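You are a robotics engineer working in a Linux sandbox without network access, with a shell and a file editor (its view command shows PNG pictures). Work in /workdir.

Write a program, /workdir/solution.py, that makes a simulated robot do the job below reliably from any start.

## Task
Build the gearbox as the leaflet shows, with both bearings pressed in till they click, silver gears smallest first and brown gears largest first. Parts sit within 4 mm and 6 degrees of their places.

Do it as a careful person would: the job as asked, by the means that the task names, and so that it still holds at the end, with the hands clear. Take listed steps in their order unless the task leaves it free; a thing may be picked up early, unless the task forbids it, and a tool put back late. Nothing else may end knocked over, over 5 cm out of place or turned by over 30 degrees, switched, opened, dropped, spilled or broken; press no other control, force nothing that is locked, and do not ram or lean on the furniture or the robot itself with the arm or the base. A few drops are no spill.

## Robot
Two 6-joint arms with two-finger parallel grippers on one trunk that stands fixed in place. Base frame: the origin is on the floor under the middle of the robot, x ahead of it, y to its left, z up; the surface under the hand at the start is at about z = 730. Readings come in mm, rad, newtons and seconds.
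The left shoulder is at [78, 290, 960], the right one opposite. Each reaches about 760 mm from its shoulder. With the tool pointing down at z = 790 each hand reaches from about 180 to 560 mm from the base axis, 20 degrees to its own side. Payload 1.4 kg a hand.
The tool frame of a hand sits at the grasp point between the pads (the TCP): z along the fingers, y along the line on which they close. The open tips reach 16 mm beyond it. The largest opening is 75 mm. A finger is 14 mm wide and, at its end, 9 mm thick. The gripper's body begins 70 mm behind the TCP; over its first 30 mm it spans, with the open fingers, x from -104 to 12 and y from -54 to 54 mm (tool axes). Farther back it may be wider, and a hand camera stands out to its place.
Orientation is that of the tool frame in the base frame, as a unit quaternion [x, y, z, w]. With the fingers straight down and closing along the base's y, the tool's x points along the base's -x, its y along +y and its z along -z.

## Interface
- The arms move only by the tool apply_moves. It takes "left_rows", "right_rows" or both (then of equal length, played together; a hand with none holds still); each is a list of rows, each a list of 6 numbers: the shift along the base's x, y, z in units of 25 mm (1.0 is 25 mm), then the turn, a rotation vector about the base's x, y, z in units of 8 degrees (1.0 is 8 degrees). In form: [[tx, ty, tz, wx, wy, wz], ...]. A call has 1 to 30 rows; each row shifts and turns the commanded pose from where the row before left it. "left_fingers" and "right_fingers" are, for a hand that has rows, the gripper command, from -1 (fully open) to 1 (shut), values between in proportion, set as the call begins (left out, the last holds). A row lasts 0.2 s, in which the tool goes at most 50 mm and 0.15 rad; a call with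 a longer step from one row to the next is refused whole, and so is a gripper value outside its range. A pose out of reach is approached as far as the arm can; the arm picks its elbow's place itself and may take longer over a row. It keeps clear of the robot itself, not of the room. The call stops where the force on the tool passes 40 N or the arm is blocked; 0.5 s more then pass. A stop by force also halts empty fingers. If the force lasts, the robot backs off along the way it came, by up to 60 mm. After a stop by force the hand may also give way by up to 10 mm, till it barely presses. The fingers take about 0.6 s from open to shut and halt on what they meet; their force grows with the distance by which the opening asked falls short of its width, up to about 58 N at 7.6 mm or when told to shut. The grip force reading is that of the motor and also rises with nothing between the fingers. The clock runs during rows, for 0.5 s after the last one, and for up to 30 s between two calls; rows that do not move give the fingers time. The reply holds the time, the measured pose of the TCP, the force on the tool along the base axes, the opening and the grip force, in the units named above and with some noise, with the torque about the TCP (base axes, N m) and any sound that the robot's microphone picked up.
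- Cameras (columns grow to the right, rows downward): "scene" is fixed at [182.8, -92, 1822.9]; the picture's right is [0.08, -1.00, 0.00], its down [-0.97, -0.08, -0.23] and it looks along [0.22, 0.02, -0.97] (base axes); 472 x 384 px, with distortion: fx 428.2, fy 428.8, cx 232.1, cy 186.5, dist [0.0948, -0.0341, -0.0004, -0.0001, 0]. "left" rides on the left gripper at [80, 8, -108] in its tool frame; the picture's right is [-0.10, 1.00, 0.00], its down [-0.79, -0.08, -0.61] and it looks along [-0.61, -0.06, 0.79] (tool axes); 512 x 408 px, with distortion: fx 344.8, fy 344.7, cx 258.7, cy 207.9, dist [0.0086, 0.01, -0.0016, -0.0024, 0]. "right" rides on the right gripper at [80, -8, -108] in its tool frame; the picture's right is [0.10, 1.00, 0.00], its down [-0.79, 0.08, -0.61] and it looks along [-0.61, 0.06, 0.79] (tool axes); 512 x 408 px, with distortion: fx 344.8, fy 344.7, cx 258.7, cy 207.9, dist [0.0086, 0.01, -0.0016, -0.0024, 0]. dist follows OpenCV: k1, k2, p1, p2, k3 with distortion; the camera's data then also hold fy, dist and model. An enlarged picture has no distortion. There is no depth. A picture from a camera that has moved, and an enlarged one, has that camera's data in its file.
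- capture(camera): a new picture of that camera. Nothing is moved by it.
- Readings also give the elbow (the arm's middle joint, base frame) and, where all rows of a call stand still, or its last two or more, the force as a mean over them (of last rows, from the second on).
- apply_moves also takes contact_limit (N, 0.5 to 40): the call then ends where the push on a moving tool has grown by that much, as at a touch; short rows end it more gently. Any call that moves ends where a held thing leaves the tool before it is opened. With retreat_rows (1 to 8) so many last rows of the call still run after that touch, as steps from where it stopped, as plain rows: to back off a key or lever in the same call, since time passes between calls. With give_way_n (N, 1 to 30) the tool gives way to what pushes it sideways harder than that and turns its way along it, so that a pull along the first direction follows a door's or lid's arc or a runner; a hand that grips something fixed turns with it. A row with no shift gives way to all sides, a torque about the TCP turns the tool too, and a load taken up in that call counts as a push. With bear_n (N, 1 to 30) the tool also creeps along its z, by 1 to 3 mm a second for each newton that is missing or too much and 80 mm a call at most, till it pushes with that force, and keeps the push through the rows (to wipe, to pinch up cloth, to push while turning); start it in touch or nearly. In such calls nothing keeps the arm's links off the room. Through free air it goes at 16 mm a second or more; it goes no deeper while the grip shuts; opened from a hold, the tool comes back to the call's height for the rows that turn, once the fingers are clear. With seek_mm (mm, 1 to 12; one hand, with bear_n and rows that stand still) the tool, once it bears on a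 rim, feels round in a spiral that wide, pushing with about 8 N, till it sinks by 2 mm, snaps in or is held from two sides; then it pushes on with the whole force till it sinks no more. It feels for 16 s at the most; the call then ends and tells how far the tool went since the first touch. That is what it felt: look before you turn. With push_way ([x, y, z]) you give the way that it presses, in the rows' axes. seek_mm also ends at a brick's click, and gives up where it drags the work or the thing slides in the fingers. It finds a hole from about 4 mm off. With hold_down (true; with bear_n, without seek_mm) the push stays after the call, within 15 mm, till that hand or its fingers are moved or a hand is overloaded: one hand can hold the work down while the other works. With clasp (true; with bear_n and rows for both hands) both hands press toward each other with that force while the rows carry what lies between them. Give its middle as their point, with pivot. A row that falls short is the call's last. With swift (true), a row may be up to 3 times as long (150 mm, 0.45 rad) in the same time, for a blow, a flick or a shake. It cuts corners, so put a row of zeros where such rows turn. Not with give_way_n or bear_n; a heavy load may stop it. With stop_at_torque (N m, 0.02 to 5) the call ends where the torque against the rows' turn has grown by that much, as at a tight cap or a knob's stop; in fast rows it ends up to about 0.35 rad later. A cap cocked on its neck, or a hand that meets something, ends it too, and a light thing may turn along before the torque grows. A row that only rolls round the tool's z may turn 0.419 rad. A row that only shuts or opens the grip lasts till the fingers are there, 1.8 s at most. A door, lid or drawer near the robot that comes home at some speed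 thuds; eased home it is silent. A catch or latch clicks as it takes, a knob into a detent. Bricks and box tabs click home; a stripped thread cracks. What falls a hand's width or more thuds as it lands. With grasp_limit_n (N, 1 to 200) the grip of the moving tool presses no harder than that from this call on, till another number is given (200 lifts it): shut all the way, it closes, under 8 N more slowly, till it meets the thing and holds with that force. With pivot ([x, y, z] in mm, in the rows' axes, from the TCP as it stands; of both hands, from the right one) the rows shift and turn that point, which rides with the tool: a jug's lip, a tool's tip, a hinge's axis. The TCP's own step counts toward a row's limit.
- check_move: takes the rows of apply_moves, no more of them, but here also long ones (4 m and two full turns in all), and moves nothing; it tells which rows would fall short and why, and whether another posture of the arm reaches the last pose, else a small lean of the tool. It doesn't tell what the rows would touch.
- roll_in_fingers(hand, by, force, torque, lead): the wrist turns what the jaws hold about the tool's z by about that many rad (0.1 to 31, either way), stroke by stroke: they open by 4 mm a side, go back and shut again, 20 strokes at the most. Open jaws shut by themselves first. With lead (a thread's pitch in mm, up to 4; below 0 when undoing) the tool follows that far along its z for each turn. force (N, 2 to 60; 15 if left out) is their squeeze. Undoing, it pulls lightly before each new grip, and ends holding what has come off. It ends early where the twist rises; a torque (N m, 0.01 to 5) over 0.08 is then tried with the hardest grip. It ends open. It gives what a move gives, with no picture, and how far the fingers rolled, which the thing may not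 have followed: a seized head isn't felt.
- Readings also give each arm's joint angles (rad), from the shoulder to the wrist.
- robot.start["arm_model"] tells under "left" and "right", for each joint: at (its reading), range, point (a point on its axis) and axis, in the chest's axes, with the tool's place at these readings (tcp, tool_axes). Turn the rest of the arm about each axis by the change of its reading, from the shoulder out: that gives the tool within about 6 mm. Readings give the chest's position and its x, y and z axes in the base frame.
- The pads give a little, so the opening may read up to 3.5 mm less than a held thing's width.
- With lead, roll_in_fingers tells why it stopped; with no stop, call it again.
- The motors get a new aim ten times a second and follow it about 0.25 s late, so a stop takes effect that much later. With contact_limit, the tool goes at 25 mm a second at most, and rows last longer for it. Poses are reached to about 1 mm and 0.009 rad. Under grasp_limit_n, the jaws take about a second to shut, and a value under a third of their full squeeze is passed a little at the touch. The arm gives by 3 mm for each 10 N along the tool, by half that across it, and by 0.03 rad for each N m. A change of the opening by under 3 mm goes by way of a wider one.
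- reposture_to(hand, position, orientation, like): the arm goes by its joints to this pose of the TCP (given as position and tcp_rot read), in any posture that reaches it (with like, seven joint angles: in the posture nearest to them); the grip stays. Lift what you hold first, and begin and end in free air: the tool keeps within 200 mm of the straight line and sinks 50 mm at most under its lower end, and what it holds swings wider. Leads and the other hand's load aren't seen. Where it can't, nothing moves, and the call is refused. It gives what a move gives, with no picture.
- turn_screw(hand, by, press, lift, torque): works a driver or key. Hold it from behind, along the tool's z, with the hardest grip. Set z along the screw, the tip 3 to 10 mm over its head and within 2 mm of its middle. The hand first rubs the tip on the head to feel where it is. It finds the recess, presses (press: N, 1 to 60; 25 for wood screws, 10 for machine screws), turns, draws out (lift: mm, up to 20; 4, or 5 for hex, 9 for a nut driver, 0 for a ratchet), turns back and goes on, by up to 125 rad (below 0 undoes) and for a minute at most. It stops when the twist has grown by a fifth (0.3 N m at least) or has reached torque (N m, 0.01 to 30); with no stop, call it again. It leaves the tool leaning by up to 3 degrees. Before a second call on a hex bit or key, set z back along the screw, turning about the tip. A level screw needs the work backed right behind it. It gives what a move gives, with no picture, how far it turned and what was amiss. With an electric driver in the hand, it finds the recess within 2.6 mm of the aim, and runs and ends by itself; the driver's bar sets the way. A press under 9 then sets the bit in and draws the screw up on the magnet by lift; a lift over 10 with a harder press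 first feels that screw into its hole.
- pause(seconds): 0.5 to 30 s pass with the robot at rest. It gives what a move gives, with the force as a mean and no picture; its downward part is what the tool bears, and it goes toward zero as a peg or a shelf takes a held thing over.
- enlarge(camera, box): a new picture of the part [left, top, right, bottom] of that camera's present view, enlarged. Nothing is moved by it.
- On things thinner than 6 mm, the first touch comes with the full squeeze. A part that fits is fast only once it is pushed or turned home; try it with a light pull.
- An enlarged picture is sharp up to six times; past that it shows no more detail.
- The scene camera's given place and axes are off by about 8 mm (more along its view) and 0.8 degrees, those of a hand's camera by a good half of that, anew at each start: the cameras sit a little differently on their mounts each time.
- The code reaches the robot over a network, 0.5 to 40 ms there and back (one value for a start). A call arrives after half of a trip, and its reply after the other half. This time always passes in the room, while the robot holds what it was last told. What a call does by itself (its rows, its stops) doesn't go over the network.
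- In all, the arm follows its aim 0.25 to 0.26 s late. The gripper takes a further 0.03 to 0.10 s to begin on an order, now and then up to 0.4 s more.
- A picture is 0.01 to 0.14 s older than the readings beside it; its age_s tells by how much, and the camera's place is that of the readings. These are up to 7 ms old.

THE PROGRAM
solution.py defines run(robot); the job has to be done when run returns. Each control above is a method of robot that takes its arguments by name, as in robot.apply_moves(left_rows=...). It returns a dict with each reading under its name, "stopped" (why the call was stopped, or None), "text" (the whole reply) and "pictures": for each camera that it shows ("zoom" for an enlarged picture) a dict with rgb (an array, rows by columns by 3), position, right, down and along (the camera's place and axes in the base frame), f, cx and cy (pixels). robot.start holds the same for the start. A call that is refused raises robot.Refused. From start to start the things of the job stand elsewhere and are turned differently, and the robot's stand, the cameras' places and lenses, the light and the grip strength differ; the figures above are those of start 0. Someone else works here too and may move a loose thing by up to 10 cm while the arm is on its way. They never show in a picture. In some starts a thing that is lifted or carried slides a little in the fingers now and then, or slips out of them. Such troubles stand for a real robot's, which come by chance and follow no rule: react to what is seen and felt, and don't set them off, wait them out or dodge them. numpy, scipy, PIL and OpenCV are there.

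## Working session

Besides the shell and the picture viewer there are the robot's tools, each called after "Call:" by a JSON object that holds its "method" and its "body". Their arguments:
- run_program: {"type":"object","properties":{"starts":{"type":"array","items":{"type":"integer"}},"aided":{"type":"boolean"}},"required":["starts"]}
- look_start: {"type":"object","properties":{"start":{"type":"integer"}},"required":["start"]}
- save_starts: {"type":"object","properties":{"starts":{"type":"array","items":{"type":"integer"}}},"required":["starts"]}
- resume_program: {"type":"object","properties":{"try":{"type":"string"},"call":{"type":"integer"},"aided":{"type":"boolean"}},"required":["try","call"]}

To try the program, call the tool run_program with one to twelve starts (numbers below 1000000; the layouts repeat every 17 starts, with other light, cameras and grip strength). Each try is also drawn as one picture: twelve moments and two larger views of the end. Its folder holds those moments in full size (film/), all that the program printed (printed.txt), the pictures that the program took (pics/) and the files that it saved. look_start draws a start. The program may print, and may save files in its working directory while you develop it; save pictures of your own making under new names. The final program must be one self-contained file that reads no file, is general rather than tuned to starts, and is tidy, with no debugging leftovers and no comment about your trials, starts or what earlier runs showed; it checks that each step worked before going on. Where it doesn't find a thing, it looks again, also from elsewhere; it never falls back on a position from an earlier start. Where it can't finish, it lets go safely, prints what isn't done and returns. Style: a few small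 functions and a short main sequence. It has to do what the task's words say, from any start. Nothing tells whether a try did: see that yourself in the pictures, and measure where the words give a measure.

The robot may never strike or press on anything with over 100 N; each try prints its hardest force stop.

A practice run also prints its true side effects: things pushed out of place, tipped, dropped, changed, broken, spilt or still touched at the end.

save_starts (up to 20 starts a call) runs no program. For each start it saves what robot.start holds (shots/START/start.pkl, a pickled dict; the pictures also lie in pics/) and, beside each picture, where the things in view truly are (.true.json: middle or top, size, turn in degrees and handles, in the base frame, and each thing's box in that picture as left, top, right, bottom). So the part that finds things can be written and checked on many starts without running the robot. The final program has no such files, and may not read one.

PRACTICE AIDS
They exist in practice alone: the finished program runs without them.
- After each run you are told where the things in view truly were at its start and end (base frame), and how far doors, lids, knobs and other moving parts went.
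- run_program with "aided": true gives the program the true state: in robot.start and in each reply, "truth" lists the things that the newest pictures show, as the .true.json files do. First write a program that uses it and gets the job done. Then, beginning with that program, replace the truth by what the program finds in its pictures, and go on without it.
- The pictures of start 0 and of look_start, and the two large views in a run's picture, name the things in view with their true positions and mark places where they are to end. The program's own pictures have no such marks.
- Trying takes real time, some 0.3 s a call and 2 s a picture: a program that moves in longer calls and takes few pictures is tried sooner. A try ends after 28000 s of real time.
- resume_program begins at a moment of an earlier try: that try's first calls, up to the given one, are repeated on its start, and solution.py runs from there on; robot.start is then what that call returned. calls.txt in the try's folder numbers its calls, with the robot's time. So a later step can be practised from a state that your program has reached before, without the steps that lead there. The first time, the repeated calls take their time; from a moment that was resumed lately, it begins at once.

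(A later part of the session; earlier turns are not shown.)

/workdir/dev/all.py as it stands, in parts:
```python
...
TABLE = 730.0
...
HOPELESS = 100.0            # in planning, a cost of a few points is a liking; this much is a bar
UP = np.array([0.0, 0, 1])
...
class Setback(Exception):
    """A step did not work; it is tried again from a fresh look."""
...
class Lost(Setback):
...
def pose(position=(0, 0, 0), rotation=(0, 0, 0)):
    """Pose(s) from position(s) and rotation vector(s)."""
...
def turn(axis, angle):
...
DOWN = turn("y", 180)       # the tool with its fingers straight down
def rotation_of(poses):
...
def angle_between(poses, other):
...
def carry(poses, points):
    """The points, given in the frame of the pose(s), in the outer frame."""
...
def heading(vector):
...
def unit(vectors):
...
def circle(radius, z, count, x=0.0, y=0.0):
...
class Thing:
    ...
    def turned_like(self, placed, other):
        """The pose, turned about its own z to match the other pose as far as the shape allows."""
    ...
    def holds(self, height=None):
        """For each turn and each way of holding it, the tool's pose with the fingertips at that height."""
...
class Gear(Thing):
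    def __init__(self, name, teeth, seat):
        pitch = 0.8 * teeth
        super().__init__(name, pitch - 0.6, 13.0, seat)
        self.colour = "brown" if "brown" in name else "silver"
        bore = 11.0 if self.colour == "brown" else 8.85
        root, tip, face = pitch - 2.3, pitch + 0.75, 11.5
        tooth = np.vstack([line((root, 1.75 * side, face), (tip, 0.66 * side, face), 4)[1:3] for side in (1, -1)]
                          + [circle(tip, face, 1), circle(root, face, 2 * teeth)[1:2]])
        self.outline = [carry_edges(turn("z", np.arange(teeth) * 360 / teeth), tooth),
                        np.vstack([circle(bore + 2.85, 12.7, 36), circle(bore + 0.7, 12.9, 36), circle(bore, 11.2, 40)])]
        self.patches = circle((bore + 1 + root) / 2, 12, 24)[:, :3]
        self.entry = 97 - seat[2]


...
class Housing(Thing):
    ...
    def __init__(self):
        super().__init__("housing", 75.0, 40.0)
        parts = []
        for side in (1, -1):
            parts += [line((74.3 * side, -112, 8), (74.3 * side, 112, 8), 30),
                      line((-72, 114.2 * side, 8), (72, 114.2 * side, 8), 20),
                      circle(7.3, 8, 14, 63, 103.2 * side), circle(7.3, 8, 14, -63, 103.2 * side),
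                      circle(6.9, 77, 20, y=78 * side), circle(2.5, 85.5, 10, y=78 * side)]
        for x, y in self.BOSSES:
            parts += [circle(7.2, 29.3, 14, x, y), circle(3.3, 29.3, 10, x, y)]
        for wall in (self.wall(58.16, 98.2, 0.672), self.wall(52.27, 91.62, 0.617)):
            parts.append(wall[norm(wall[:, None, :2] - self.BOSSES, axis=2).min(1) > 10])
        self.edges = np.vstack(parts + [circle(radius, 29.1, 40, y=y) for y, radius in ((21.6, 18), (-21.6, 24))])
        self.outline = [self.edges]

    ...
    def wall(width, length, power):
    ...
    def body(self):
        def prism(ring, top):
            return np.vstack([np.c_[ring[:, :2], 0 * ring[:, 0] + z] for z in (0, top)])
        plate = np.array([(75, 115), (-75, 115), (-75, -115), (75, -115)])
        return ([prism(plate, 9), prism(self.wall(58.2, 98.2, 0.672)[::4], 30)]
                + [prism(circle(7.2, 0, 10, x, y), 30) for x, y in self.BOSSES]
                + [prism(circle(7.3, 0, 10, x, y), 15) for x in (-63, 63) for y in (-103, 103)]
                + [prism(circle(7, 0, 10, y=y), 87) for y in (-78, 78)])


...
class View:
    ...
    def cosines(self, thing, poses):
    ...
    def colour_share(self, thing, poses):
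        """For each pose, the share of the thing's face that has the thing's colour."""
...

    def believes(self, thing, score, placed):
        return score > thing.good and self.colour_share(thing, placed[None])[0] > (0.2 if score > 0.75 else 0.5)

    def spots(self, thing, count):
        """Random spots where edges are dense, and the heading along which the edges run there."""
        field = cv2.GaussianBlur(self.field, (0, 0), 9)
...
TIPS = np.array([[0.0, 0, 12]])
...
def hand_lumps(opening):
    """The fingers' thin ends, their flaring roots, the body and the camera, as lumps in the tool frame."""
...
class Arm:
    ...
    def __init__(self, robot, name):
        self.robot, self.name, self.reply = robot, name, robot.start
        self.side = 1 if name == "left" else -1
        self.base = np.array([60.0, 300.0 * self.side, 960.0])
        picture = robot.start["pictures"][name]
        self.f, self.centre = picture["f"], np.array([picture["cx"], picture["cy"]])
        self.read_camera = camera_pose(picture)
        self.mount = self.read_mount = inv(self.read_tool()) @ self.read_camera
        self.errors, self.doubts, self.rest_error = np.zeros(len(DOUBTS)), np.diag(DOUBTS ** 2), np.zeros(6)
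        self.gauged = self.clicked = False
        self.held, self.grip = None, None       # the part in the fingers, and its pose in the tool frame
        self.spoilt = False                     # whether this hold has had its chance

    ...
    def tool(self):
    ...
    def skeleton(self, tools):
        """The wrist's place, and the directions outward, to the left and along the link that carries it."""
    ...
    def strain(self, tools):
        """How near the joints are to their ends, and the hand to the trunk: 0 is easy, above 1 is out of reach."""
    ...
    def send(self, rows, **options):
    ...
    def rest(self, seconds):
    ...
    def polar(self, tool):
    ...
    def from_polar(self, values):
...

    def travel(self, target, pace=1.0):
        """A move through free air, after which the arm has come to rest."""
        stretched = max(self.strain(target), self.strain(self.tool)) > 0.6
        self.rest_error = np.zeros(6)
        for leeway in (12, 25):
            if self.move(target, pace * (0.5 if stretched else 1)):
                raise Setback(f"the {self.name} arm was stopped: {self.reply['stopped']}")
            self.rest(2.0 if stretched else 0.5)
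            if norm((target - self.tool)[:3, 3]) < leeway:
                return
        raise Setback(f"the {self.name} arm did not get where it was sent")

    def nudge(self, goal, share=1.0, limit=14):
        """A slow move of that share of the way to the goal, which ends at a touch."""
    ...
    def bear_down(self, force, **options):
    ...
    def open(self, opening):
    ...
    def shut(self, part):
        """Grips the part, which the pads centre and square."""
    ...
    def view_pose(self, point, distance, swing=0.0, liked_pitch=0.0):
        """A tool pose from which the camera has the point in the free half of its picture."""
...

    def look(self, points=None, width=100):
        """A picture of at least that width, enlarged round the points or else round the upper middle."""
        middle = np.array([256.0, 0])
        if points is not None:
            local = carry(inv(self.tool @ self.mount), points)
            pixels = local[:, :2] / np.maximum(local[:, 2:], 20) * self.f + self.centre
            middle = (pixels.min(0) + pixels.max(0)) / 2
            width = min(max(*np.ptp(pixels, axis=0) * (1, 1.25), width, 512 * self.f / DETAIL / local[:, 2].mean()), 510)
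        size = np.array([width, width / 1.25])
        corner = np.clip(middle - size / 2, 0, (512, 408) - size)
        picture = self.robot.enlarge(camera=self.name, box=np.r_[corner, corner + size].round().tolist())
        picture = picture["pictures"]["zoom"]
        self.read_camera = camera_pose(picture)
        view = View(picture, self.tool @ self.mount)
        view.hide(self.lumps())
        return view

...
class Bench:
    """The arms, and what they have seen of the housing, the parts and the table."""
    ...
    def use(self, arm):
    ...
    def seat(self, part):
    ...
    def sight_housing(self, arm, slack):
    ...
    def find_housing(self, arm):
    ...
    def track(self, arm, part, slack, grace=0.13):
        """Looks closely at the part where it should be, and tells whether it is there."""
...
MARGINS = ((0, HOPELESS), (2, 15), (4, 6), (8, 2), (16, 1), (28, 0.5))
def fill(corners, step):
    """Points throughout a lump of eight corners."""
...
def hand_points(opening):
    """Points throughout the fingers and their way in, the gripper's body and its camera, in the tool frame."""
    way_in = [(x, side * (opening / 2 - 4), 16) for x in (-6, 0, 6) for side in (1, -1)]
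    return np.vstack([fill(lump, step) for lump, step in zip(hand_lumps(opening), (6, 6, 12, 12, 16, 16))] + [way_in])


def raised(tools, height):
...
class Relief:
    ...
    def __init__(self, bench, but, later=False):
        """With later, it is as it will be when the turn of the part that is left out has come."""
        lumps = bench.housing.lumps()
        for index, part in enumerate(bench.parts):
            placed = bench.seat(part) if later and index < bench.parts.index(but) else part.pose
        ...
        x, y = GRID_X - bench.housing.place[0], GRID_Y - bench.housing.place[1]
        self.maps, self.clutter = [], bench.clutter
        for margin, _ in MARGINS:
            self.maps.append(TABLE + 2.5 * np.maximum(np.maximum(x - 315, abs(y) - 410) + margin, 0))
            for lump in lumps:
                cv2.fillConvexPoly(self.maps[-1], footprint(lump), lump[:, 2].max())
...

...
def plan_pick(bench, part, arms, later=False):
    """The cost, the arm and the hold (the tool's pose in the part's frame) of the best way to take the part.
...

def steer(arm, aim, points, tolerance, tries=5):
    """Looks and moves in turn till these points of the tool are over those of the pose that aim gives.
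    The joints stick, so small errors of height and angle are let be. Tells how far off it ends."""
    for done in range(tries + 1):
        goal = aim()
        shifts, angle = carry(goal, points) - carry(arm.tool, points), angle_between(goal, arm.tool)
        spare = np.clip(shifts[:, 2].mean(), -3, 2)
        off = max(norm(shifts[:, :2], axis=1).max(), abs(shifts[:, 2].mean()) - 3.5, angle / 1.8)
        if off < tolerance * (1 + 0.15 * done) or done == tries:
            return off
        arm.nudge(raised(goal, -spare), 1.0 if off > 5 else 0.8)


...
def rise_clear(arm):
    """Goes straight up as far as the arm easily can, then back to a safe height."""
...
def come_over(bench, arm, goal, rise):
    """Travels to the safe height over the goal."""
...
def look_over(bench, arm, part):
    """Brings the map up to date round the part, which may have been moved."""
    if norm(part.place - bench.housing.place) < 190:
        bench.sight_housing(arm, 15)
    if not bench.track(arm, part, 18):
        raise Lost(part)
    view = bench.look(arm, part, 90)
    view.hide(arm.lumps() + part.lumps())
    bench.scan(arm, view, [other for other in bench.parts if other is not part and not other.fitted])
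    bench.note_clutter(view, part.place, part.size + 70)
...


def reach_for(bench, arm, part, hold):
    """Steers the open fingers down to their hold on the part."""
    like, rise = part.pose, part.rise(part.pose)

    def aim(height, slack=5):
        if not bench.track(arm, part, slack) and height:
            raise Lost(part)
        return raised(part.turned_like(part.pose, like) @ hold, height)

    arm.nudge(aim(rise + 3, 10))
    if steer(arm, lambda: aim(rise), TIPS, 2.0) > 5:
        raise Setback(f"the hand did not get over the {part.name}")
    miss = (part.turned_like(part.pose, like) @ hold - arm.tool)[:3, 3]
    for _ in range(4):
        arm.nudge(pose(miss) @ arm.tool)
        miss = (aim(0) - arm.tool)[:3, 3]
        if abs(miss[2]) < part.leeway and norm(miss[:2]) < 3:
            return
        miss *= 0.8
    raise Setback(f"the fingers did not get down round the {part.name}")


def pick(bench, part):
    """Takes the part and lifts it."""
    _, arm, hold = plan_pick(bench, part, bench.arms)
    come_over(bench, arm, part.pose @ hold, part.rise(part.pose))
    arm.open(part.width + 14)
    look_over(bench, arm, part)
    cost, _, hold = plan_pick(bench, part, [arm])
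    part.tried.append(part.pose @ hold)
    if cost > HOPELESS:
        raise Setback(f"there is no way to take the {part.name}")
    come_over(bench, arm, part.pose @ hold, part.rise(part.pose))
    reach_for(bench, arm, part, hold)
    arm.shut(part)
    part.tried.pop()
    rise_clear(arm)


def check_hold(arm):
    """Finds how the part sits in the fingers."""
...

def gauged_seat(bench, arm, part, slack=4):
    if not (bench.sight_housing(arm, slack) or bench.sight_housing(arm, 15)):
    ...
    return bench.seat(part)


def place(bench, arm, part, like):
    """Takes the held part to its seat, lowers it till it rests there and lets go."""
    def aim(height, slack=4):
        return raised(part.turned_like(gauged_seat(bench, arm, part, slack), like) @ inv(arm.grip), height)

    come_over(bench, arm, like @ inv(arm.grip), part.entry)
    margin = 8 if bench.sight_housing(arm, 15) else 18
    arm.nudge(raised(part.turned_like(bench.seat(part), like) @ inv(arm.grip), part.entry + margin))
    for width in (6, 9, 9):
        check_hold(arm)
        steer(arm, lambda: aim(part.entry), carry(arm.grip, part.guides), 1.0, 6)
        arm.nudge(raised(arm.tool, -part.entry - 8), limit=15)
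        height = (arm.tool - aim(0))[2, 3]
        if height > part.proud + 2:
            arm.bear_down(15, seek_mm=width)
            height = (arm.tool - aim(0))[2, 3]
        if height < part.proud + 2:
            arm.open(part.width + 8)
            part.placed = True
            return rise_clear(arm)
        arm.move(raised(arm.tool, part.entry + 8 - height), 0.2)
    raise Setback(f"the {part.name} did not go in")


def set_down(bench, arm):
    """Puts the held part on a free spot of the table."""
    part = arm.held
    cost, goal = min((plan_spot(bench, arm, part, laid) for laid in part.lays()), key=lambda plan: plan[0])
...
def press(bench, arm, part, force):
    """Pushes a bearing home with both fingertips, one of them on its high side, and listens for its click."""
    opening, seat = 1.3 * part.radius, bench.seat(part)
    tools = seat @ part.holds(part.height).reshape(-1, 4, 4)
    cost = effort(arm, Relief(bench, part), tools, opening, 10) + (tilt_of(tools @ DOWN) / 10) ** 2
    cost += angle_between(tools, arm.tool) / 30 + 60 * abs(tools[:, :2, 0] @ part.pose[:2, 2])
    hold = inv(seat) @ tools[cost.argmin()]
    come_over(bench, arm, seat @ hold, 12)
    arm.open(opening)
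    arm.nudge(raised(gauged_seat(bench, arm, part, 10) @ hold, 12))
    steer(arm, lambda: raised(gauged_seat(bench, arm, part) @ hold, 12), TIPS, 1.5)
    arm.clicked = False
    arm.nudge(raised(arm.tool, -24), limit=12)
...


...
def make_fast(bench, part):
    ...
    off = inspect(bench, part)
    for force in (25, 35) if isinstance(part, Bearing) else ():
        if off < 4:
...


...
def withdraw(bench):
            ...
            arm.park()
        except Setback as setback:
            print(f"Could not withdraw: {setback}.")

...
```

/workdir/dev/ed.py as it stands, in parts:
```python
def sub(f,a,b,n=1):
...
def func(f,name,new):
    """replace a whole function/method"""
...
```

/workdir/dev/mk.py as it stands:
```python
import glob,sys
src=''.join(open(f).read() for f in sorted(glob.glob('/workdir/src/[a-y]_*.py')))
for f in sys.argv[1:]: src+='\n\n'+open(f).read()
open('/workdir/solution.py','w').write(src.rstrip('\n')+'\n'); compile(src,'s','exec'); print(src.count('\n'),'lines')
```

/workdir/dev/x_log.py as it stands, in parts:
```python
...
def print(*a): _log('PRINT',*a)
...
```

View /workdir/dev/t.png

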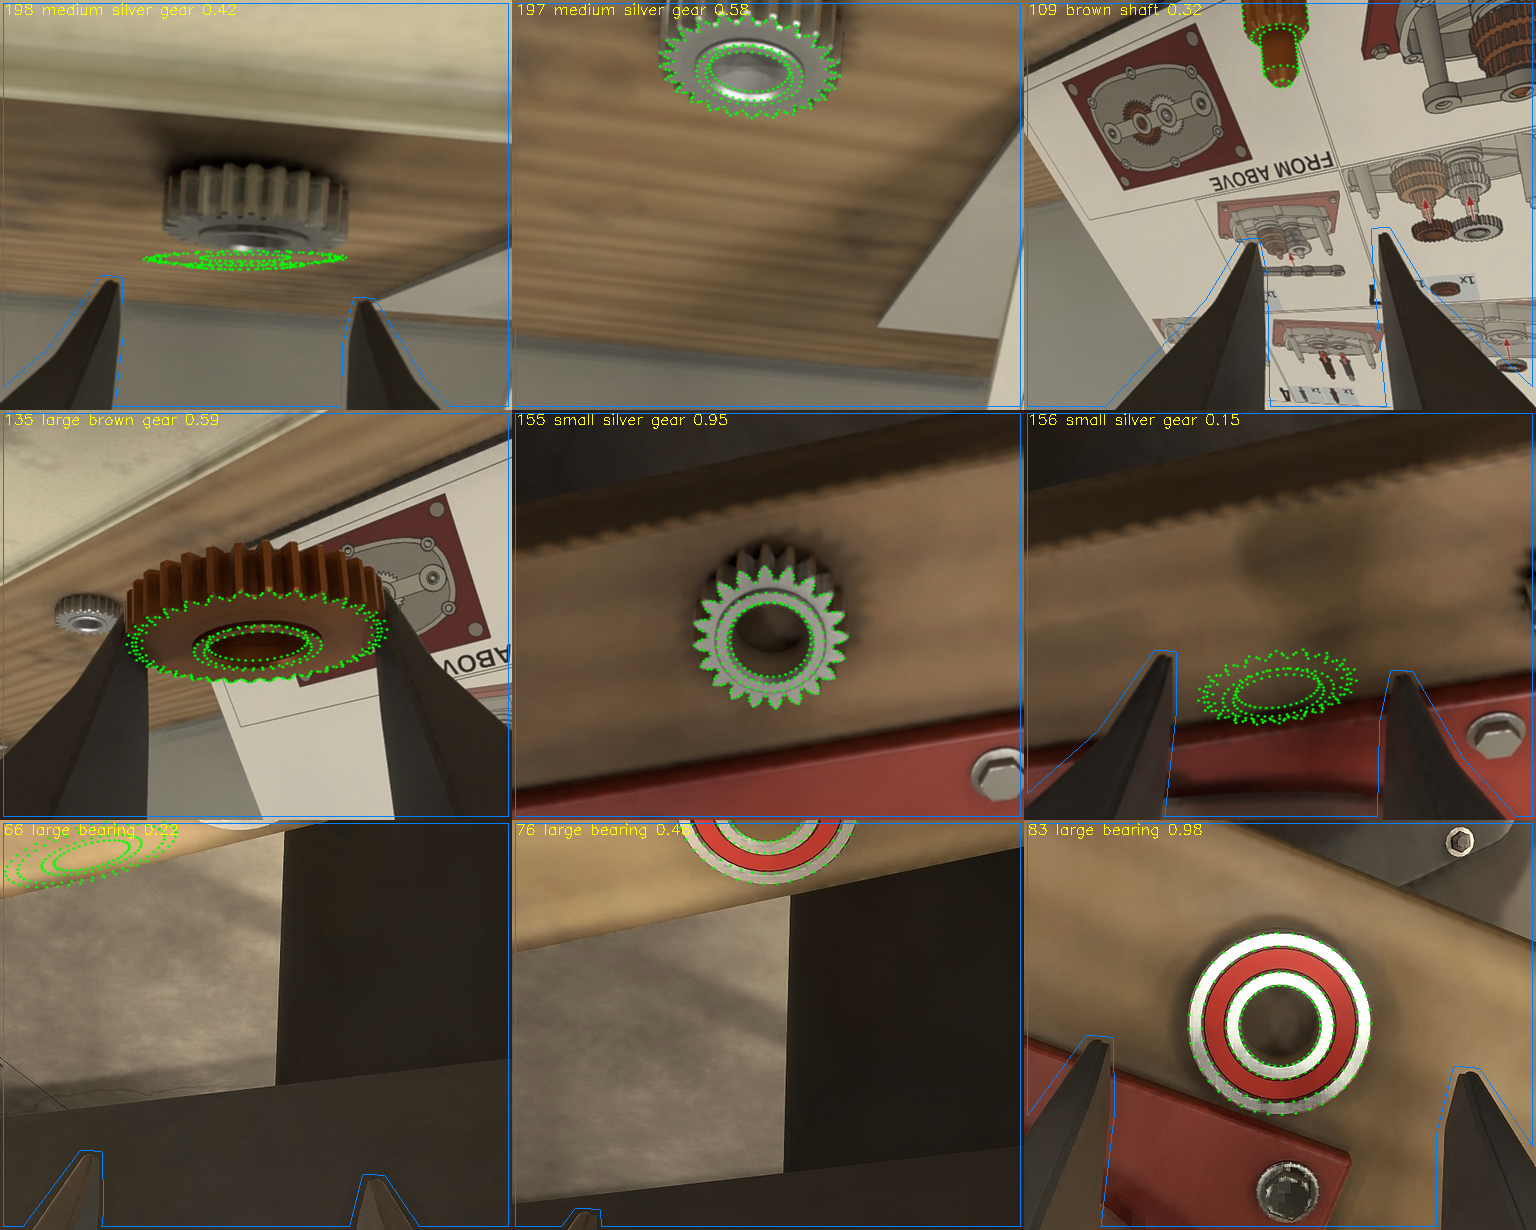

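```bash
cd /workdir/dev && cat > x_steer.py <<'E'
def run(robot):
    b=Bench(robot); out=open('exp.txt','w'); P=lambda *a:_b.print(*a,file=out,flush=True); rng=np.random.default_rng(1)
    arm=b.arms[0]; b.find_housing(arm); arm.open(30)
    def meas():
        b.sight_housing(arm,4) or b.sight_housing(arm,15); return arm.tool[:3,3]
    for pitch,z in((0,800),(30,835)):
        hp=b.housing.pose[:3,3]; hd=heading(hp-arm.base); T=pose((hp[0],hp[1],z))@turn('z',hd)@turn('y',-pitch)@DOWN
        side=carry(turn('z',hd),(0,1,0)); rad=carry(turn('z',hd),(1,0,0))
        for mode in 'ABCDE':
            arm.travel(raised(T,60)); meas(); arm.nudge(T); p0=meas(); cum=np.zeros(3); R=[]; t0=arm.reply['time']
            for k in range(9):
                d=np.r_[rng.uniform(-2,2,2)-.3*cum[:2],0]; cum=cum+d; row=lambda v:np.r_[v,0,0,0]; Z=np.zeros(6)
                if mode=='A': arm.send([row(d)],contact_limit=14)
                if mode=='B': arm.send([row(d),Z,Z])
                if mode=='C': w=8*UP+4*side; arm.send([row(d+w),Z,Z]+[row(-w/4)]*4+[Z])
                if mode=='D': w=8*UP+4*side; arm.send([row((d+w)/2)]*2+[Z,Z]+[row(-w/2)]*2,contact_limit=14)
                if mode=='E': w=14*UP; arm.send([row((d+w)/3)]*3+[Z]+[row(-w/3)]*3,contact_limit=14)
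                e=meas()-p0-cum; R.append([e@rad,e@side,e[2]])
            t=(arm.reply['time']-t0)/9; a=meas(); arm.nudge(raised(arm.tool,-15)); e=meas()-a; R=np.array(R)
            P(pitch,mode,'%.1fs'%t,'step sd',np.diff(R,axis=0).std(0).round(2),'drift',np.round([e@rad,e@side,e[2]],1),'rad',R[:,0],'side',R[:,1],'z',R[:,2])
    arm.travel(raised(T,60))
E
python3 mk.py x_log.py x_steer.py
```

```text
1492 lines
```

Call:
{"method": "run_program", "body": {"starts": [0,13]}}

```text
start 0: the program ran to its end; ended at 294 s after 283 calls; force stops 0; side effects: none; picture: runs/023_start0/film.png
truly, at the start (base frame, mm): silver gear shaft middle [324.0, 161.0, 777.0], turned -79.0 degrees; small silver gear middle [271.0, -85.0, 736.0], turned -106.0 degrees; medium silver gear middle [510.0, -319.0, 736.0], turned 180.0 degrees; large silver gear middle [555.0, -241.0, 740.0], turned -61.0 degrees; brown gear shaft middle [272.0, 164.0, 769.0], turned -168.0 degrees; large brown gear middle [554.0, 60.0, 740.0], turned -5.0 degrees; medium brown gear middle [606.0, 319.0, 736.0], turned -103.0 degrees; small brown gear middle [338.0, -251.0, 736.0], turned -164.0 degrees; shaft bridge middle [420.0, -231.0, 736.0], turned -89.0 degrees; small red-sealed bearing middle [633.0, 134.0, 734.0], turned -151.0 degrees; large red-sealed bearing middle [538.0, 134.0, 740.0], turned 179.0 degrees; cork clutch disc middle [368.0, -435.0, 744.0], turned -90.0 degrees; shaft block middle [376.0, 202.0, 742.0], turned -91.0 degrees; cork clutch disc middle [368.0, -579.0, 744.0], turned -76.0 degrees; ribbed drain board middle [440.0, -507.0, 736.0], turned -90.0 degrees; cork clutch disc middle [512.0, -435.0, 744.0], turned -62.0 degrees
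truly, at the end (base frame, mm): silver gear shaft middle [324.0, 161.0, 777.0], turned -79.0 degrees; small silver gear middle [271.0, -85.0, 736.0], turned -106.0 degrees; medium silver gear middle [510.0, -319.0, 736.0], turned 180.0 degrees; large silver gear middle [555.0, -241.0, 740.0], turned -61.0 degrees; brown gear shaft middle [272.0, 164.0, 769.0], turned -168.0 degrees; large brown gear middle [554.0, 60.0, 740.0], turned -5.0 degrees; medium brown gear middle [606.0, 319.0, 736.0], turned -103.0 degrees; small brown gear middle [338.0, -251.0, 736.0], turned -164.0 degrees; shaft bridge middle [420.0, -231.0, 736.0], turned -89.0 degrees; small red-sealed bearing middle [633.0, 134.0, 734.0], turned -151.0 degrees; large red-sealed bearing middle [538.0, 134.0, 740.0], turned 179.0 degrees; long gear tray middle [545.0, -5.0, 735.0], turned -90.0 degrees; shaft block middle [376.0, 202.0, 742.0], turned -91.0 degrees; cork clutch disc middle [368.0, -435.0, 744.0], turned -90.0 degrees; cork clutch disc middle [368.0, -579.0, 744.0], turned -76.0 degrees; ribbed drain board middle [440.0, -507.0, 736.0], turned -90.0 degrees

start 13: the program crashed; ended at 88 s after 85 calls; force stops 0; side effects: none; picture: runs/023_start13/film.png
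truly, at the start (base frame, mm): silver gear shaft middle [433.0, 76.0, 769.0], turned 151.0 degrees; small silver gear middle [315.0, 0.0, 736.0], turned -7.0 degrees; medium silver gear middle [718.0, -234.0, 736.0], turned -99.0 degrees; large silver gear middle [604.0, 148.0, 740.0], turned -20.0 degrees; brown gear shaft middle [675.0, 78.0, 769.0], turned -100.0 degrees; large brown gear middle [596.0, -10.0, 740.0], turned -52.0 degrees; medium brown gear middle [647.0, 267.0, 736.0], turned -106.0 degrees; small brown gear middle [520.0, -136.0, 736.0], turned 86.0 degrees; shaft bridge middle [389.0, -289.0, 736.0], turned 125.0 degrees; small red-sealed bearing middle [291.0, 87.0, 734.0], turned -126.0 degrees; large red-sealed bearing middle [350.0, 209.0, 744.0], turned -104.0 degrees; shaft block middle [417.0, 182.0, 742.0], turned -100.0 degrees; long gear tray middle [596.0, -55.0, 735.0], turned -90.0 degrees; black spring cap middle [490.0, 410.0, 739.0], turned -90.0 degrees
truly, at the end (base frame, mm): silver gear shaft middle [433.0, 76.0, 769.0], turned 151.0 degrees; small silver gear middle [315.0, 0.0, 736.0], turned -7.0 degrees; medium silver gear middle [718.0, -234.0, 736.0], turned -99.0 degrees; large silver gear middle [604.0, 148.0, 740.0], turned -20.0 degrees; brown gear shaft middle [675.0, 78.0, 769.0], turned -100.0 degrees; large brown gear middle [596.0, -10.0, 740.0], turned -52.0 degrees; medium brown gear middle [647.0, 267.0, 736.0], turned -106.0 degrees; small brown gear middle [520.0, -136.0, 736.0], turned 86.0 degrees; shaft bridge middle [389.0, -289.0, 736.0], turned 125.0 degrees; small red-sealed bearing middle [291.0, 87.0, 734.0], turned -126.0 degrees; large red-sealed bearing middle [350.0, 209.0, 744.0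], turned -104.0 degrees; long gear tray middle [596.0, -55.0, 735.0], turned -90.0 degrees; shaft block middle [417.0, 182.0, 742.0], turned -100.0 degrees; cork clutch disc middle [418.0, -485.0, 744.0], turned -90.0 degrees; cork clutch disc middle [418.0, -629.0, 744.0], turned -76.0 degrees; gearbox leaflet middle [818.0, 47.0, 863.0], turned -90.0 degrees
Traceback (most recent call last):
  File "solution.py", line 1481, in run
    arm.travel(raised(T,60)); meas(); arm.nudge(T); p0=meas(); cum=np.zeros(3); R=[]; t0=arm.reply['time']
    ~~~~~~~~~~^^^^^^^^^^^^^^
  File "solution.py", line 747, in travel
    raise Setback(f"the {self.name} arm did not get where it was sent")
<run_path>.Setback: the left arm did not get where it was sent
```

```bash
cd /workdir && cat runs/023*/exp.txt | sed -e 's/  */ /g'; grep -m3 -A1 "L14\|contact_limit" runs/023_start0/log.txt | cut -c1-200
```

```text
0 A 1.1s step sd [4.3 0.9 3.3] drift [ 0.9 -0.1 -12.6] rad [ 1.5 0. 8.2 8.5 8. 7.5 -1.1 0.5 0.5] side [0.4 0.5 1.9 1.3 2.8 1.7 1.2 2. 2.4] z [-1.5 -4.1 1.8 2.9 2.5 2.3 -4.3 -4. -4.1]
0 B 1.5s step sd [1.9 1.1 1.5] drift [ -1.5 0. -12.1] rad [1.5 4.5 2.5 0.8 3.6 2.9 3.9 2.3 3. ] side [ 1.6 1.1 -0.2 -1. 0.3 0.2 1.7 0.4 -0.8] z [-0.6 -1.3 -3.8 -4.2 -1.8 -2.4 -0.7 -2. -1.9]
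0 C 2.6s step sd [2. 0.7 2.2] drift [ -3.9 -0.2 -15.4] rad [-1. -0.7 -1. -0.5 -1.5 0.4 -1.9 -1.1 3.8] side [ 0. -0.4 0.4 -0.2 -1. -1.6 -0.6 -0.9 -0.6] z [-0.9 0.6 -1.1 -1. -1.5 0.4 -4.1 -2.6 0.3]
0 D 2.2s step sd [0.6 0.6 0.8] drift [ -0.3 -0.4 -14.5] rad [ 0.4 -0. -0.3 -0.2 -0.4 0.3 1.3 1.8 0.8] side [3.3 3.2 3.7 4. 3.7 2.9 3.6 3.3 4.4] z [ 0.1 0. 0.2 0. 0.1 1.6 0.3 -0.8 -0.5]
0 E 2.3s step sd [0.9 0.9 1.3] drift [ 0.3 -0. -14.8] rad [1.6 2.6 2.9 1.8 2.5 2.6 2.5 4. 2.7] side [0.6 2.2 0.4 0.2 1.4 2.1 2.8 3. 3. ] z [-7.7 -6.2 -6.5 -6.2 -8.2 -5.6 -5.9 -5.9 -6.3]
30 A 1.2s step sd [0.7 0.7 1. ] drift [ -0.6 -0.1 -13.3] rad [ 0.5 0.8 0.4 0.4 0.4 1.6 0.9 -0.5 -0.8] side [ 0.4 0.5 0.1 -0.3 -1.4 -2. -2.9 -2.8 -1.7] z [ 0.8 0. -1.4 -1.3 -1.2 0.9 1.2 1. 1.3]
30 B 1.7s step sd [0.7 0.9 0.9] drift [ -0.7 -0.1 -15.2] rad [1.4 1.8 1.6 2.5 2.5 1.2 1.6 0.6 1.1] side [-0.3 1.8 1.3 1.5 1.7 0.9 0.4 0.3 1.1] z [-0.1 0. -1.2 1. 0.8 0.4 1. 1.1 1.4]
30 C 2.6s step sd [1.1 1. 1.4] drift [ -1.6 -1.7 -17. ] rad [ 1.2 -0.7 0.7 0.4 1.2 -0.1 0.5 -0.4 0.4] side [2.7 0.8 0.4 2. 0.7 0.4 0.9 1.5 2. ] z [ 0.2 -1.9 0.3 0.6 0.9 -0.1 1.4 -0.2 0.6]
30 D 2.0s step sd [1. 0.7 1. ] drift [ -1.7 -0.5 -15.5] rad [ 0.7 -0.4 -1. -0.3 0.6 0.6 -1.2 -0. 0.3] side [3.5 3.5 3.5 4.1 2.6 2.9 2.5 2.9 3.6] z [-0.5 1.2 0. 1.3 0.6 0.1 -0.2 0.7 0.2]
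30 E 2.2s step sd [0.8 0.7 0.8] drift [ -0.5 0. -15.6] rad [-0.1 -0.3 0.1 1.3 0.9 -0. 0.9 0. 0.8] side [-1.4 -0.7 -1.6 -1.6 -1.4 -1.1 -0.4 0.4 -0.8] z [-2.3 -1.8 -2.1 -0.5 -1.1 -1.9 -1. -0.8 -1.3]
0 A 1.0s step sd [3.4 0.9 3.2] drift [ 0.8 -0.6 -14. ] rad [ 1.3 -3.3 0.8 5.2 2.7 2.4 -2.8 -1.2 -0.6] side [-1.3 -1.4 -0.1 -0.8 0.6 -0.6 -0.9 -0.1 -0.3] z [-0.1 -6.3 -5.8 -1.2 -1.1 -1.2 -6.7 -8. -8. ]
0 B 1.5s step sd [2.9 1.1 4. ] drift [ 0.3 0.1 -13.5] rad [ 0. -1.3 -6.1 -4.1 -1.3 -4.7 -0.9 -2.7 -4.4] side [ 0.1 -0.6 -2.2 -3. -1.7 -1.7 -0.3 -1.5 -2.7] z [-0.5 -0.5 -5.2 -2.6 1.3 -4.6 1.4 -1.2 -3.8]
  32.6   l rows 13 [  2.1  -3.4 -57.2  -0.3   0.2   0.9] {'contact_limit': 14} -> [375.6 -12.7 799.9] F [ 1.2 -1.7  0.6] w 30.0 s0.00 
  32.6   see#9 housing 0.80 c1.0 [376.6 -18.  748.8] d [-0.4 -0.4 -1.2] tilt 0.2
  33.6   l rows 1 [0.  1.8 0.  0.  0.  0. ] {'contact_limit': 14} -> [377.6 -12.3 800.1] F [ 2.2 -1.5 -0.5] w 30.0 s0.00 
  33.6   see#10 housing 0.81 c1.0 [374.7 -17.2 748.8] d [-2.2  0.5 -1.2] tilt 0.2
  34.5   l rows 1 [-1.4  1.3  0.   0.   0.   0. ] {'contact_limit': 14} -> [376.8 -12.  799. ] F [ 4.2 -3.7 -1. ] w 30.0 s0.00 
  34.5   see#11 housing 0.81 c1.0 [378.4 -15.6 752.4] d [1.5 2.  2.4] tilt 0.2
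```

```bash
cd /workdir/dev && python3 - <<'E'
from ed import *
func('d','move','''
    def move(self, target, pace=1.0):
        """Goes to the pose on an arc round the arm's base. It swings while it is drawn in, and rises early."""
        start, end = self.polar(self.tool), self.polar(target)
        outward, upward = np.sign(end - start)[1:3]
        haste = np.array([outward, -outward, upward] + [-outward] * 3)
        for count in range(1, 200):
            share = (1 - np.cos(np.linspace(0, np.pi, count + 1)))[:, None] / 2
            path = self.from_polar(start + (share + 0.9 * haste * share * (1 - share)) * (end - start))
            rows = np.c_[np.diff(path[:, :3, 3], axis=0), rotation_of(path[1:] @ inv(path[:-1]))]
            if norm(rows[:, :3], axis=1).max() < 42 * pace and norm(rows[:, 3:], axis=1).max() < 8.3:
                break
        for first in range(0, count, 30):
            if self.send(rows[first:first + 30]):
                self.bumps += 1
                raise (Setback if self.bumps < 4 else GiveUp)(f"the {self.name} arm was stopped on its way")
''')
func('d','travel','''
    def travel(self, target, pace=1.0):
        """A move through free air, after which the arm has come to rest."""
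        stretched = max(self.strain(target), self.strain(self.tool)) > 0.6
        self.rest_error = np.zeros(6)
        for leeway in (12, 25):
            self.move(target, pace * (0.5 if stretched else 1))
            self.rest(2.0 if stretched else 0.5)
            if norm((target - self.tool)[:3, 3]) < leeway:
                return
        raise Setback(f"the {self.name} arm did not get where it was sent")
''')
func('d','nudge','''
    def nudge(self, goal, limit=14, exact=False):
        """A slow move, which ends at a touch. An exact one always arrives from the same side,
        so that the friction in the joints always holds the tool back alike."""
        loop = np.r_[4 * self.skeleton(goal)[2] + 8 * UP, 0, 0, 0] * exact
        step = np.r_[(goal - self.tool)[:3, 3], rotation_of(goal @ inv(self.tool))] + loop
        count = int(min(max(norm(step[:3]) / 4.5, norm(step[3:]) / 3) + 1, 26))
        self.send([step / count] * count + [0 * loop, 0 * loop, -loop / 2, -loop / 2] * exact, contact_limit=limit)
        if self.strain(self.tool) > 0.6:
            self.rest(1.5)
''')
sub('d','''        self.gauged = self.clicked = False
''','''        self.gauged, self.clicked, self.bumps = False, False, 0
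''')
sub('d','''    def look(self''','''    def sees(self, part, placed):
        """Whether the part, at this pose, is in the camera's picture and not seen too much from the side."""
        local = inv(self.tool @ self.mount) @ placed
        sight = unit(carry(local, part.middle))
        return all(abs(sight[:2]) < (0.65 * sight[2], 0.52 * sight[2])) and -sight @ local[:3, 2] > part.steepest - 0.17

    def look(self''')
sub('b','''        return ([prism(plate, 9), prism(self.wall(58.2, 98.2, 0.672)[::4], 30)]
                + [prism(circle(7.2, 0, 10, x, y), 30) for x, y in self.BOSSES]
                + [prism(circle(7.3, 0, 10, x, y), 15) for x in (-63, 63) for y in (-103, 103)]
                + [prism(circle(7, 0, 10, y=y), 87) for y in (-78, 78)])
''','''        wall = np.stack([self.wall(*shape)[::5] for shape in self.WALLS], 1)
        posts = ([(x, y, 7.2, 30) for x, y in self.BOSSES] + [(x, y, 7.3, 15) for x in (-63, 63) for y in (-103, 103)]
                 + [(0, y, radius, 29.5) for y, radius in self.POCKETS] + [(0, -78, 7, 87), (0, 78, 7, 87)])
        return ([prism(plate, 9)] + [prism(np.vstack(piece), 30) for piece in zip(wall, np.roll(wall, 1, 0))]
                + [prism(circle(radius, 0, 12, x, y), top) for x, y, radius, top in posts])
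''')
sub('b','''for side in (1, -1)]

    def __init__(self):''','''for side in (1, -1)]
    WALLS = ((58.16, 98.2, 0.672), (52.27, 91.62, 0.617))
    POCKETS = ((21.6, 18), (-21.6, 24))

    def __init__(self):''')
sub('b','for wall in (self.wall(58.16, 98.2, 0.672), self.wall(52.27, 91.62, 0.617)):','for wall in (self.wall(*shape) for shape in self.WALLS):')
sub('b','for y, radius in ((21.6, 18), (-21.6, 24))])','for y, radius in self.POCKETS])')
func('f','fill','''
def skin(corners, step):
    """Points all over the surface of a lump of eight corners."""
    points = np.reshape(corners, (2, 2, 2, 3)).astype(float)
    for axis in range(3):
        first, last = np.moveaxis(points, axis, 0)
        points = np.moveaxis(np.linspace(first, last, int(norm(last - first, axis=-1).max() / step) + 2), 0, axis)
    outer = np.ones(points.shape[:3], bool)
    outer[1:-1, 1:-1, 1:-1] = False
    return points[outer]
''')
sub('f','[fill(lump, step) for lump, step in zip(hand_lumps(opening), (6, 6, 12, 12, 16, 16))]','[skin(lump, step) for lump, step in zip(hand_lumps(opening), (6, 6, 10, 10, 10, 10))]')
sub('f','Points throughout the fingers and their way in, the gripper','Points on the fingers and their way in, the gripper')
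sub('f','''        self.maps, self.clutter = [], bench.clutter
        for margin, _ in MARGINS:
            self.maps.append(TABLE + 2.5 * np.maximum(np.maximum(x - 315, abs(y) - 410) + margin, 0))
''','''        beside, corner = np.maximum(x - 315, abs(y) - 410), np.minimum(x - 170, abs(y) - 405)
        self.maps, self.clutter = [], bench.clutter
        for margin, _ in MARGINS:       # outside the parts' area stand other things, the tall ones far off
            self.maps.append(TABLE + np.maximum(2.5 * (beside + margin), 20 * (corner + margin)).clip(0))
''')
sub('c','''    def believes(self, thing, score, placed):
        return score > thing.good and self.colour_share(thing, placed[None])[0] > (0.2 if score > 0.75 else 0.5)
''','''    def believes(self, thing, score, placed):
        """Whether the thing is there. Seen from the side, its face mirrors too much to tell its colour."""
        faint = thing.steepest < 0 and score > 0.6 or abs(self.cosines(thing, placed[None])[0]) < thing.steepest + 0.1
        return score > thing.good and (faint or self.colour_share(thing, placed[None])[0] > 0.5)
''')
func('g','steer','''
def steer(arm, aim, points, tolerance, tries=5):
    """Looks and moves in turn till these points of the tool are over those of the pose that aim gives.
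    Tells how far off it ends."""
    for done in range(tries + 1):
        goal = aim()
        shifts, angle = carry(goal, points) - carry(arm.tool, points), angle_between(goal, arm.tool)
        off = max(norm(shifts[:, :2], axis=1).max(), abs(shifts[:, 2].mean()) - 2.5, angle / 1.5)
        if off < tolerance * (1 + 0.15 * done) or done == tries:
            return off
        arm.nudge(goal, exact=True)
''')
sub('g','''    """Brings the map up to date round the part, which may have been moved."""
''','''    """Brings the map up to date round the part, which may have been moved."""
    bench.use(arm).travel(arm.view_pose(part.place, 230))
''')
func('g','reach_for','''
def reach_for(bench, arm, part, hold):
    """Steers the open fingers down to their hold on the part."""
    like, rise = part.pose, part.rise(part.pose)

    def aim(height, slack=5):
        if arm.sees(part, part.pose) and not bench.track(arm, part, slack) and height:
            raise Lost(part)
        return raised(part.turned_like(part.pose, like) @ hold, height)

    arm.nudge(raised(like @ hold, rise + 16), exact=True)
    arm.nudge(aim(rise, 10), exact=True)
    if steer(arm, lambda: aim(rise), TIPS, 2.0) > 5:
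        raise Setback(f"the hand did not get over the {part.name}")
    miss = (part.turned_like(part.pose, like) @ hold - arm.tool)[:3, 3]
    for _ in range(4):
        arm.nudge(pose(miss) @ arm.tool)
        miss = (aim(0) - arm.tool)[:3, 3]
        if abs(miss[2]) < part.leeway and norm(miss[:2]) < 3:
            return
        miss *= 0.8
    raise Setback(f"the fingers did not get down round the {part.name}")
''')
func('g','pick','''
def pick(bench, part):
    """Takes the part and lifts it."""
    arm = plan_pick(bench, part, bench.arms)[1]
    look_over(bench, arm, part)
    cost, arm, hold = plan_pick(bench, part, bench.arms)
    part.tried.append(part.pose @ hold)
    if cost > HOPELESS:
        raise Setback(f"there is no way to take the {part.name}")
    come_over(bench, arm, part.pose @ hold, part.rise(part.pose))
    arm.open(part.width + 14)
    reach_for(bench, arm, part, hold)
    arm.shut(part)
    part.tried.pop()
    rise_clear(arm)
''')
sub('g','''        raise Lost(part)
    view = arm.look(np.vstack''','''        raise Lost(part)
    if not arm.sees(part, arm.tool @ arm.grip):
        return
    view = arm.look(np.vstack''')
func('g','place','''
def place(bench, arm, part, like):
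    """Takes the held part to its seat, lowers it till it rests there and lets go."""
    def over_seat(height):
        return raised(part.turned_like(bench.seat(part), like) @ inv(arm.grip), height)

    def aim(height):
        gauge(bench, arm)
        return over_seat(height)

    come_over(bench, arm, over_seat(0), part.entry)
    arm.nudge(over_seat(part.entry + (4 if bench.sight_housing(arm, 10) else 14)), exact=True)
    for width in (6, 9, 9):
        check_hold(arm)
        if steer(arm, lambda: aim(part.entry), carry(arm.grip, part.guides), 0.9, 6) > 4:
            continue
        arm.nudge(raised(arm.tool, -part.entry - 8), limit=15)
        if part.proud or (arm.tool - aim(0))[2, 3] > 2:
            arm.bear_down(15, seek_mm=width)
        height = (arm.tool - aim(0))[2, 3]
        if height < part.proud + 2:
            arm.open(part.width + 8)
            part.placed = True
            return rise_clear(arm)
        arm.move(raised(arm.tool, part.entry + 8 - height), 0.2)
    raise Setback(f"the {part.name} did not go in")
''')
func('g','gauged_seat','''
def gauge(bench, arm):
    if not any(bench.sight_housing(arm, slack) for slack in (4, 12, 20)):
        raise Setback("lost sight of the housing")
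''')
sub('g','''    come_over(bench, arm, seat @ hold, 12)
    arm.open(opening)
    arm.nudge(raised(gauged_seat(bench, arm, part, 10) @ hold, 12))
    steer(arm, lambda: raised(gauged_seat(bench, arm, part) @ hold, 12), TIPS, 1.5)
''','''    come_over(bench, arm, goal, 0)
    arm.open(opening)
    arm.nudge(goal, exact=True)
    steer(arm, lambda: gauge(bench, arm) or goal, TIPS, 1.5)
''')
sub('g','''    hold = inv(seat) @ tools[cost.argmin()]
''','''    goal = raised(tools[cost.argmin()], 14)
''')
sub('g','''    opening, seat = 1.3 * part.radius, bench.seat(part)
    tools = seat @ part.holds(part.height).reshape(-1, 4, 4)
''','''    opening, tools = 1.3 * part.radius, bench.seat(part) @ part.holds(part.height).reshape(-1, 4, 4)
''')
sub('g','for force in (25, 35)','for force in (20, 30)')
sub('g','''        except Setback as setback:
            print(f"Could not withdraw''','''        except (Setback, GiveUp) as setback:
            print(f"Could not withdraw''')
E
cat c6.py; time python3 c6.py 5 14 0
```

```text
from lib import *
class R: 
    def __init__(s,l): s.start=pickle.load(open(f'/workdir/shots/{l}/start.pkl','rb'))
HX={}
for L in (map(int,sys.argv[1:]) if len(sys.argv)>1 else range(17)):
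    b=Bench(R(L)); b.clutter[:]=0; T=truth(L)
    ref=T.get('black spring cap') or None
    if ref: h=np.array(ref['centre'][:2])+(-65,-465)
    else:
        c=[t for t in T.values() if 'drain' in t['name']]; h=np.array(c[0]['centre'][:2])+(-65,502) if c else None
    if L==6: h=np.array([475.,45])
    if h is None: print(L,'no housing',list(T)); continue
    b.housing.pose=pose((*h,730))
    for p in b.parts:
        if p.name not in T: continue
        t=T[p.name]; Rr=turn('z',t['yaw']+(90 if p.name=='bridge' else 0))@turn('y',t['tilt'] if p.name!='bridge' else 0)
        if 0<t['tilt']<45 and abs(t['centre'][0]-h[0])<95 and abs(t['centre'][1]-h[1])<115: Rr=turn('y',t['tilt']*np.sign(t['centre'][0]-h[0]))
        p.pose=pose(t['centre'])@Rr@pose(-p.middle)
    print('   shut in:',[(p.name,round(plan_pick(b,p,b.arms)[0])) for p in b.parts[3:] if shut_in(b,p)],end='')
    out=[]; t0=time.time()
    for p in b.parts:
        if p.pose is not None:
            p.pose=raised(p.pose,max(-p.clearance(),0))
            c,arm,hold=plan_pick(b,p,b.arms); on=seat_effort(b,arm,Relief(b,p),p,hold[None])[0][0]; sl=np.degrees(np.arctan2(-hold[2,0],-hold[2,2]))
            if c>14 or on>14: out.append(f"{p.name}{p.place.round().astype(int).tolist()} t{tilt_of(p.pose):.0f} {c:.0f}/{on:.0f} {arm.name[0]} s{sl:.0f} o{p.measure(hold)[1]:.0f}")
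        p.pose=b.seat(p); p.fitted=True
    print(L,h,'; '.join(out))
   shut in: []5 [325. -55.] large bearing[226, 32, 736] t0 32/9 r s40 o2; silver shaft[450, 55, 746] t101 17/2123 r s120 o1; bridge[231, -162, 736] t0 19/29 r s-5 o49
   shut in: []14 [325. -55.] silver shaft[430, -49, 747] t86 16/409 r s-90 o0; medium brown gear[226, 48, 736] t0 32/10 r s40 o2; bridge[285, -189, 736] t0 29/2 r s-5 o1
   shut in: []0 [375.  -5.] 
real	0m30.270s
user	0m26.819s
sys	0m3.615s
```

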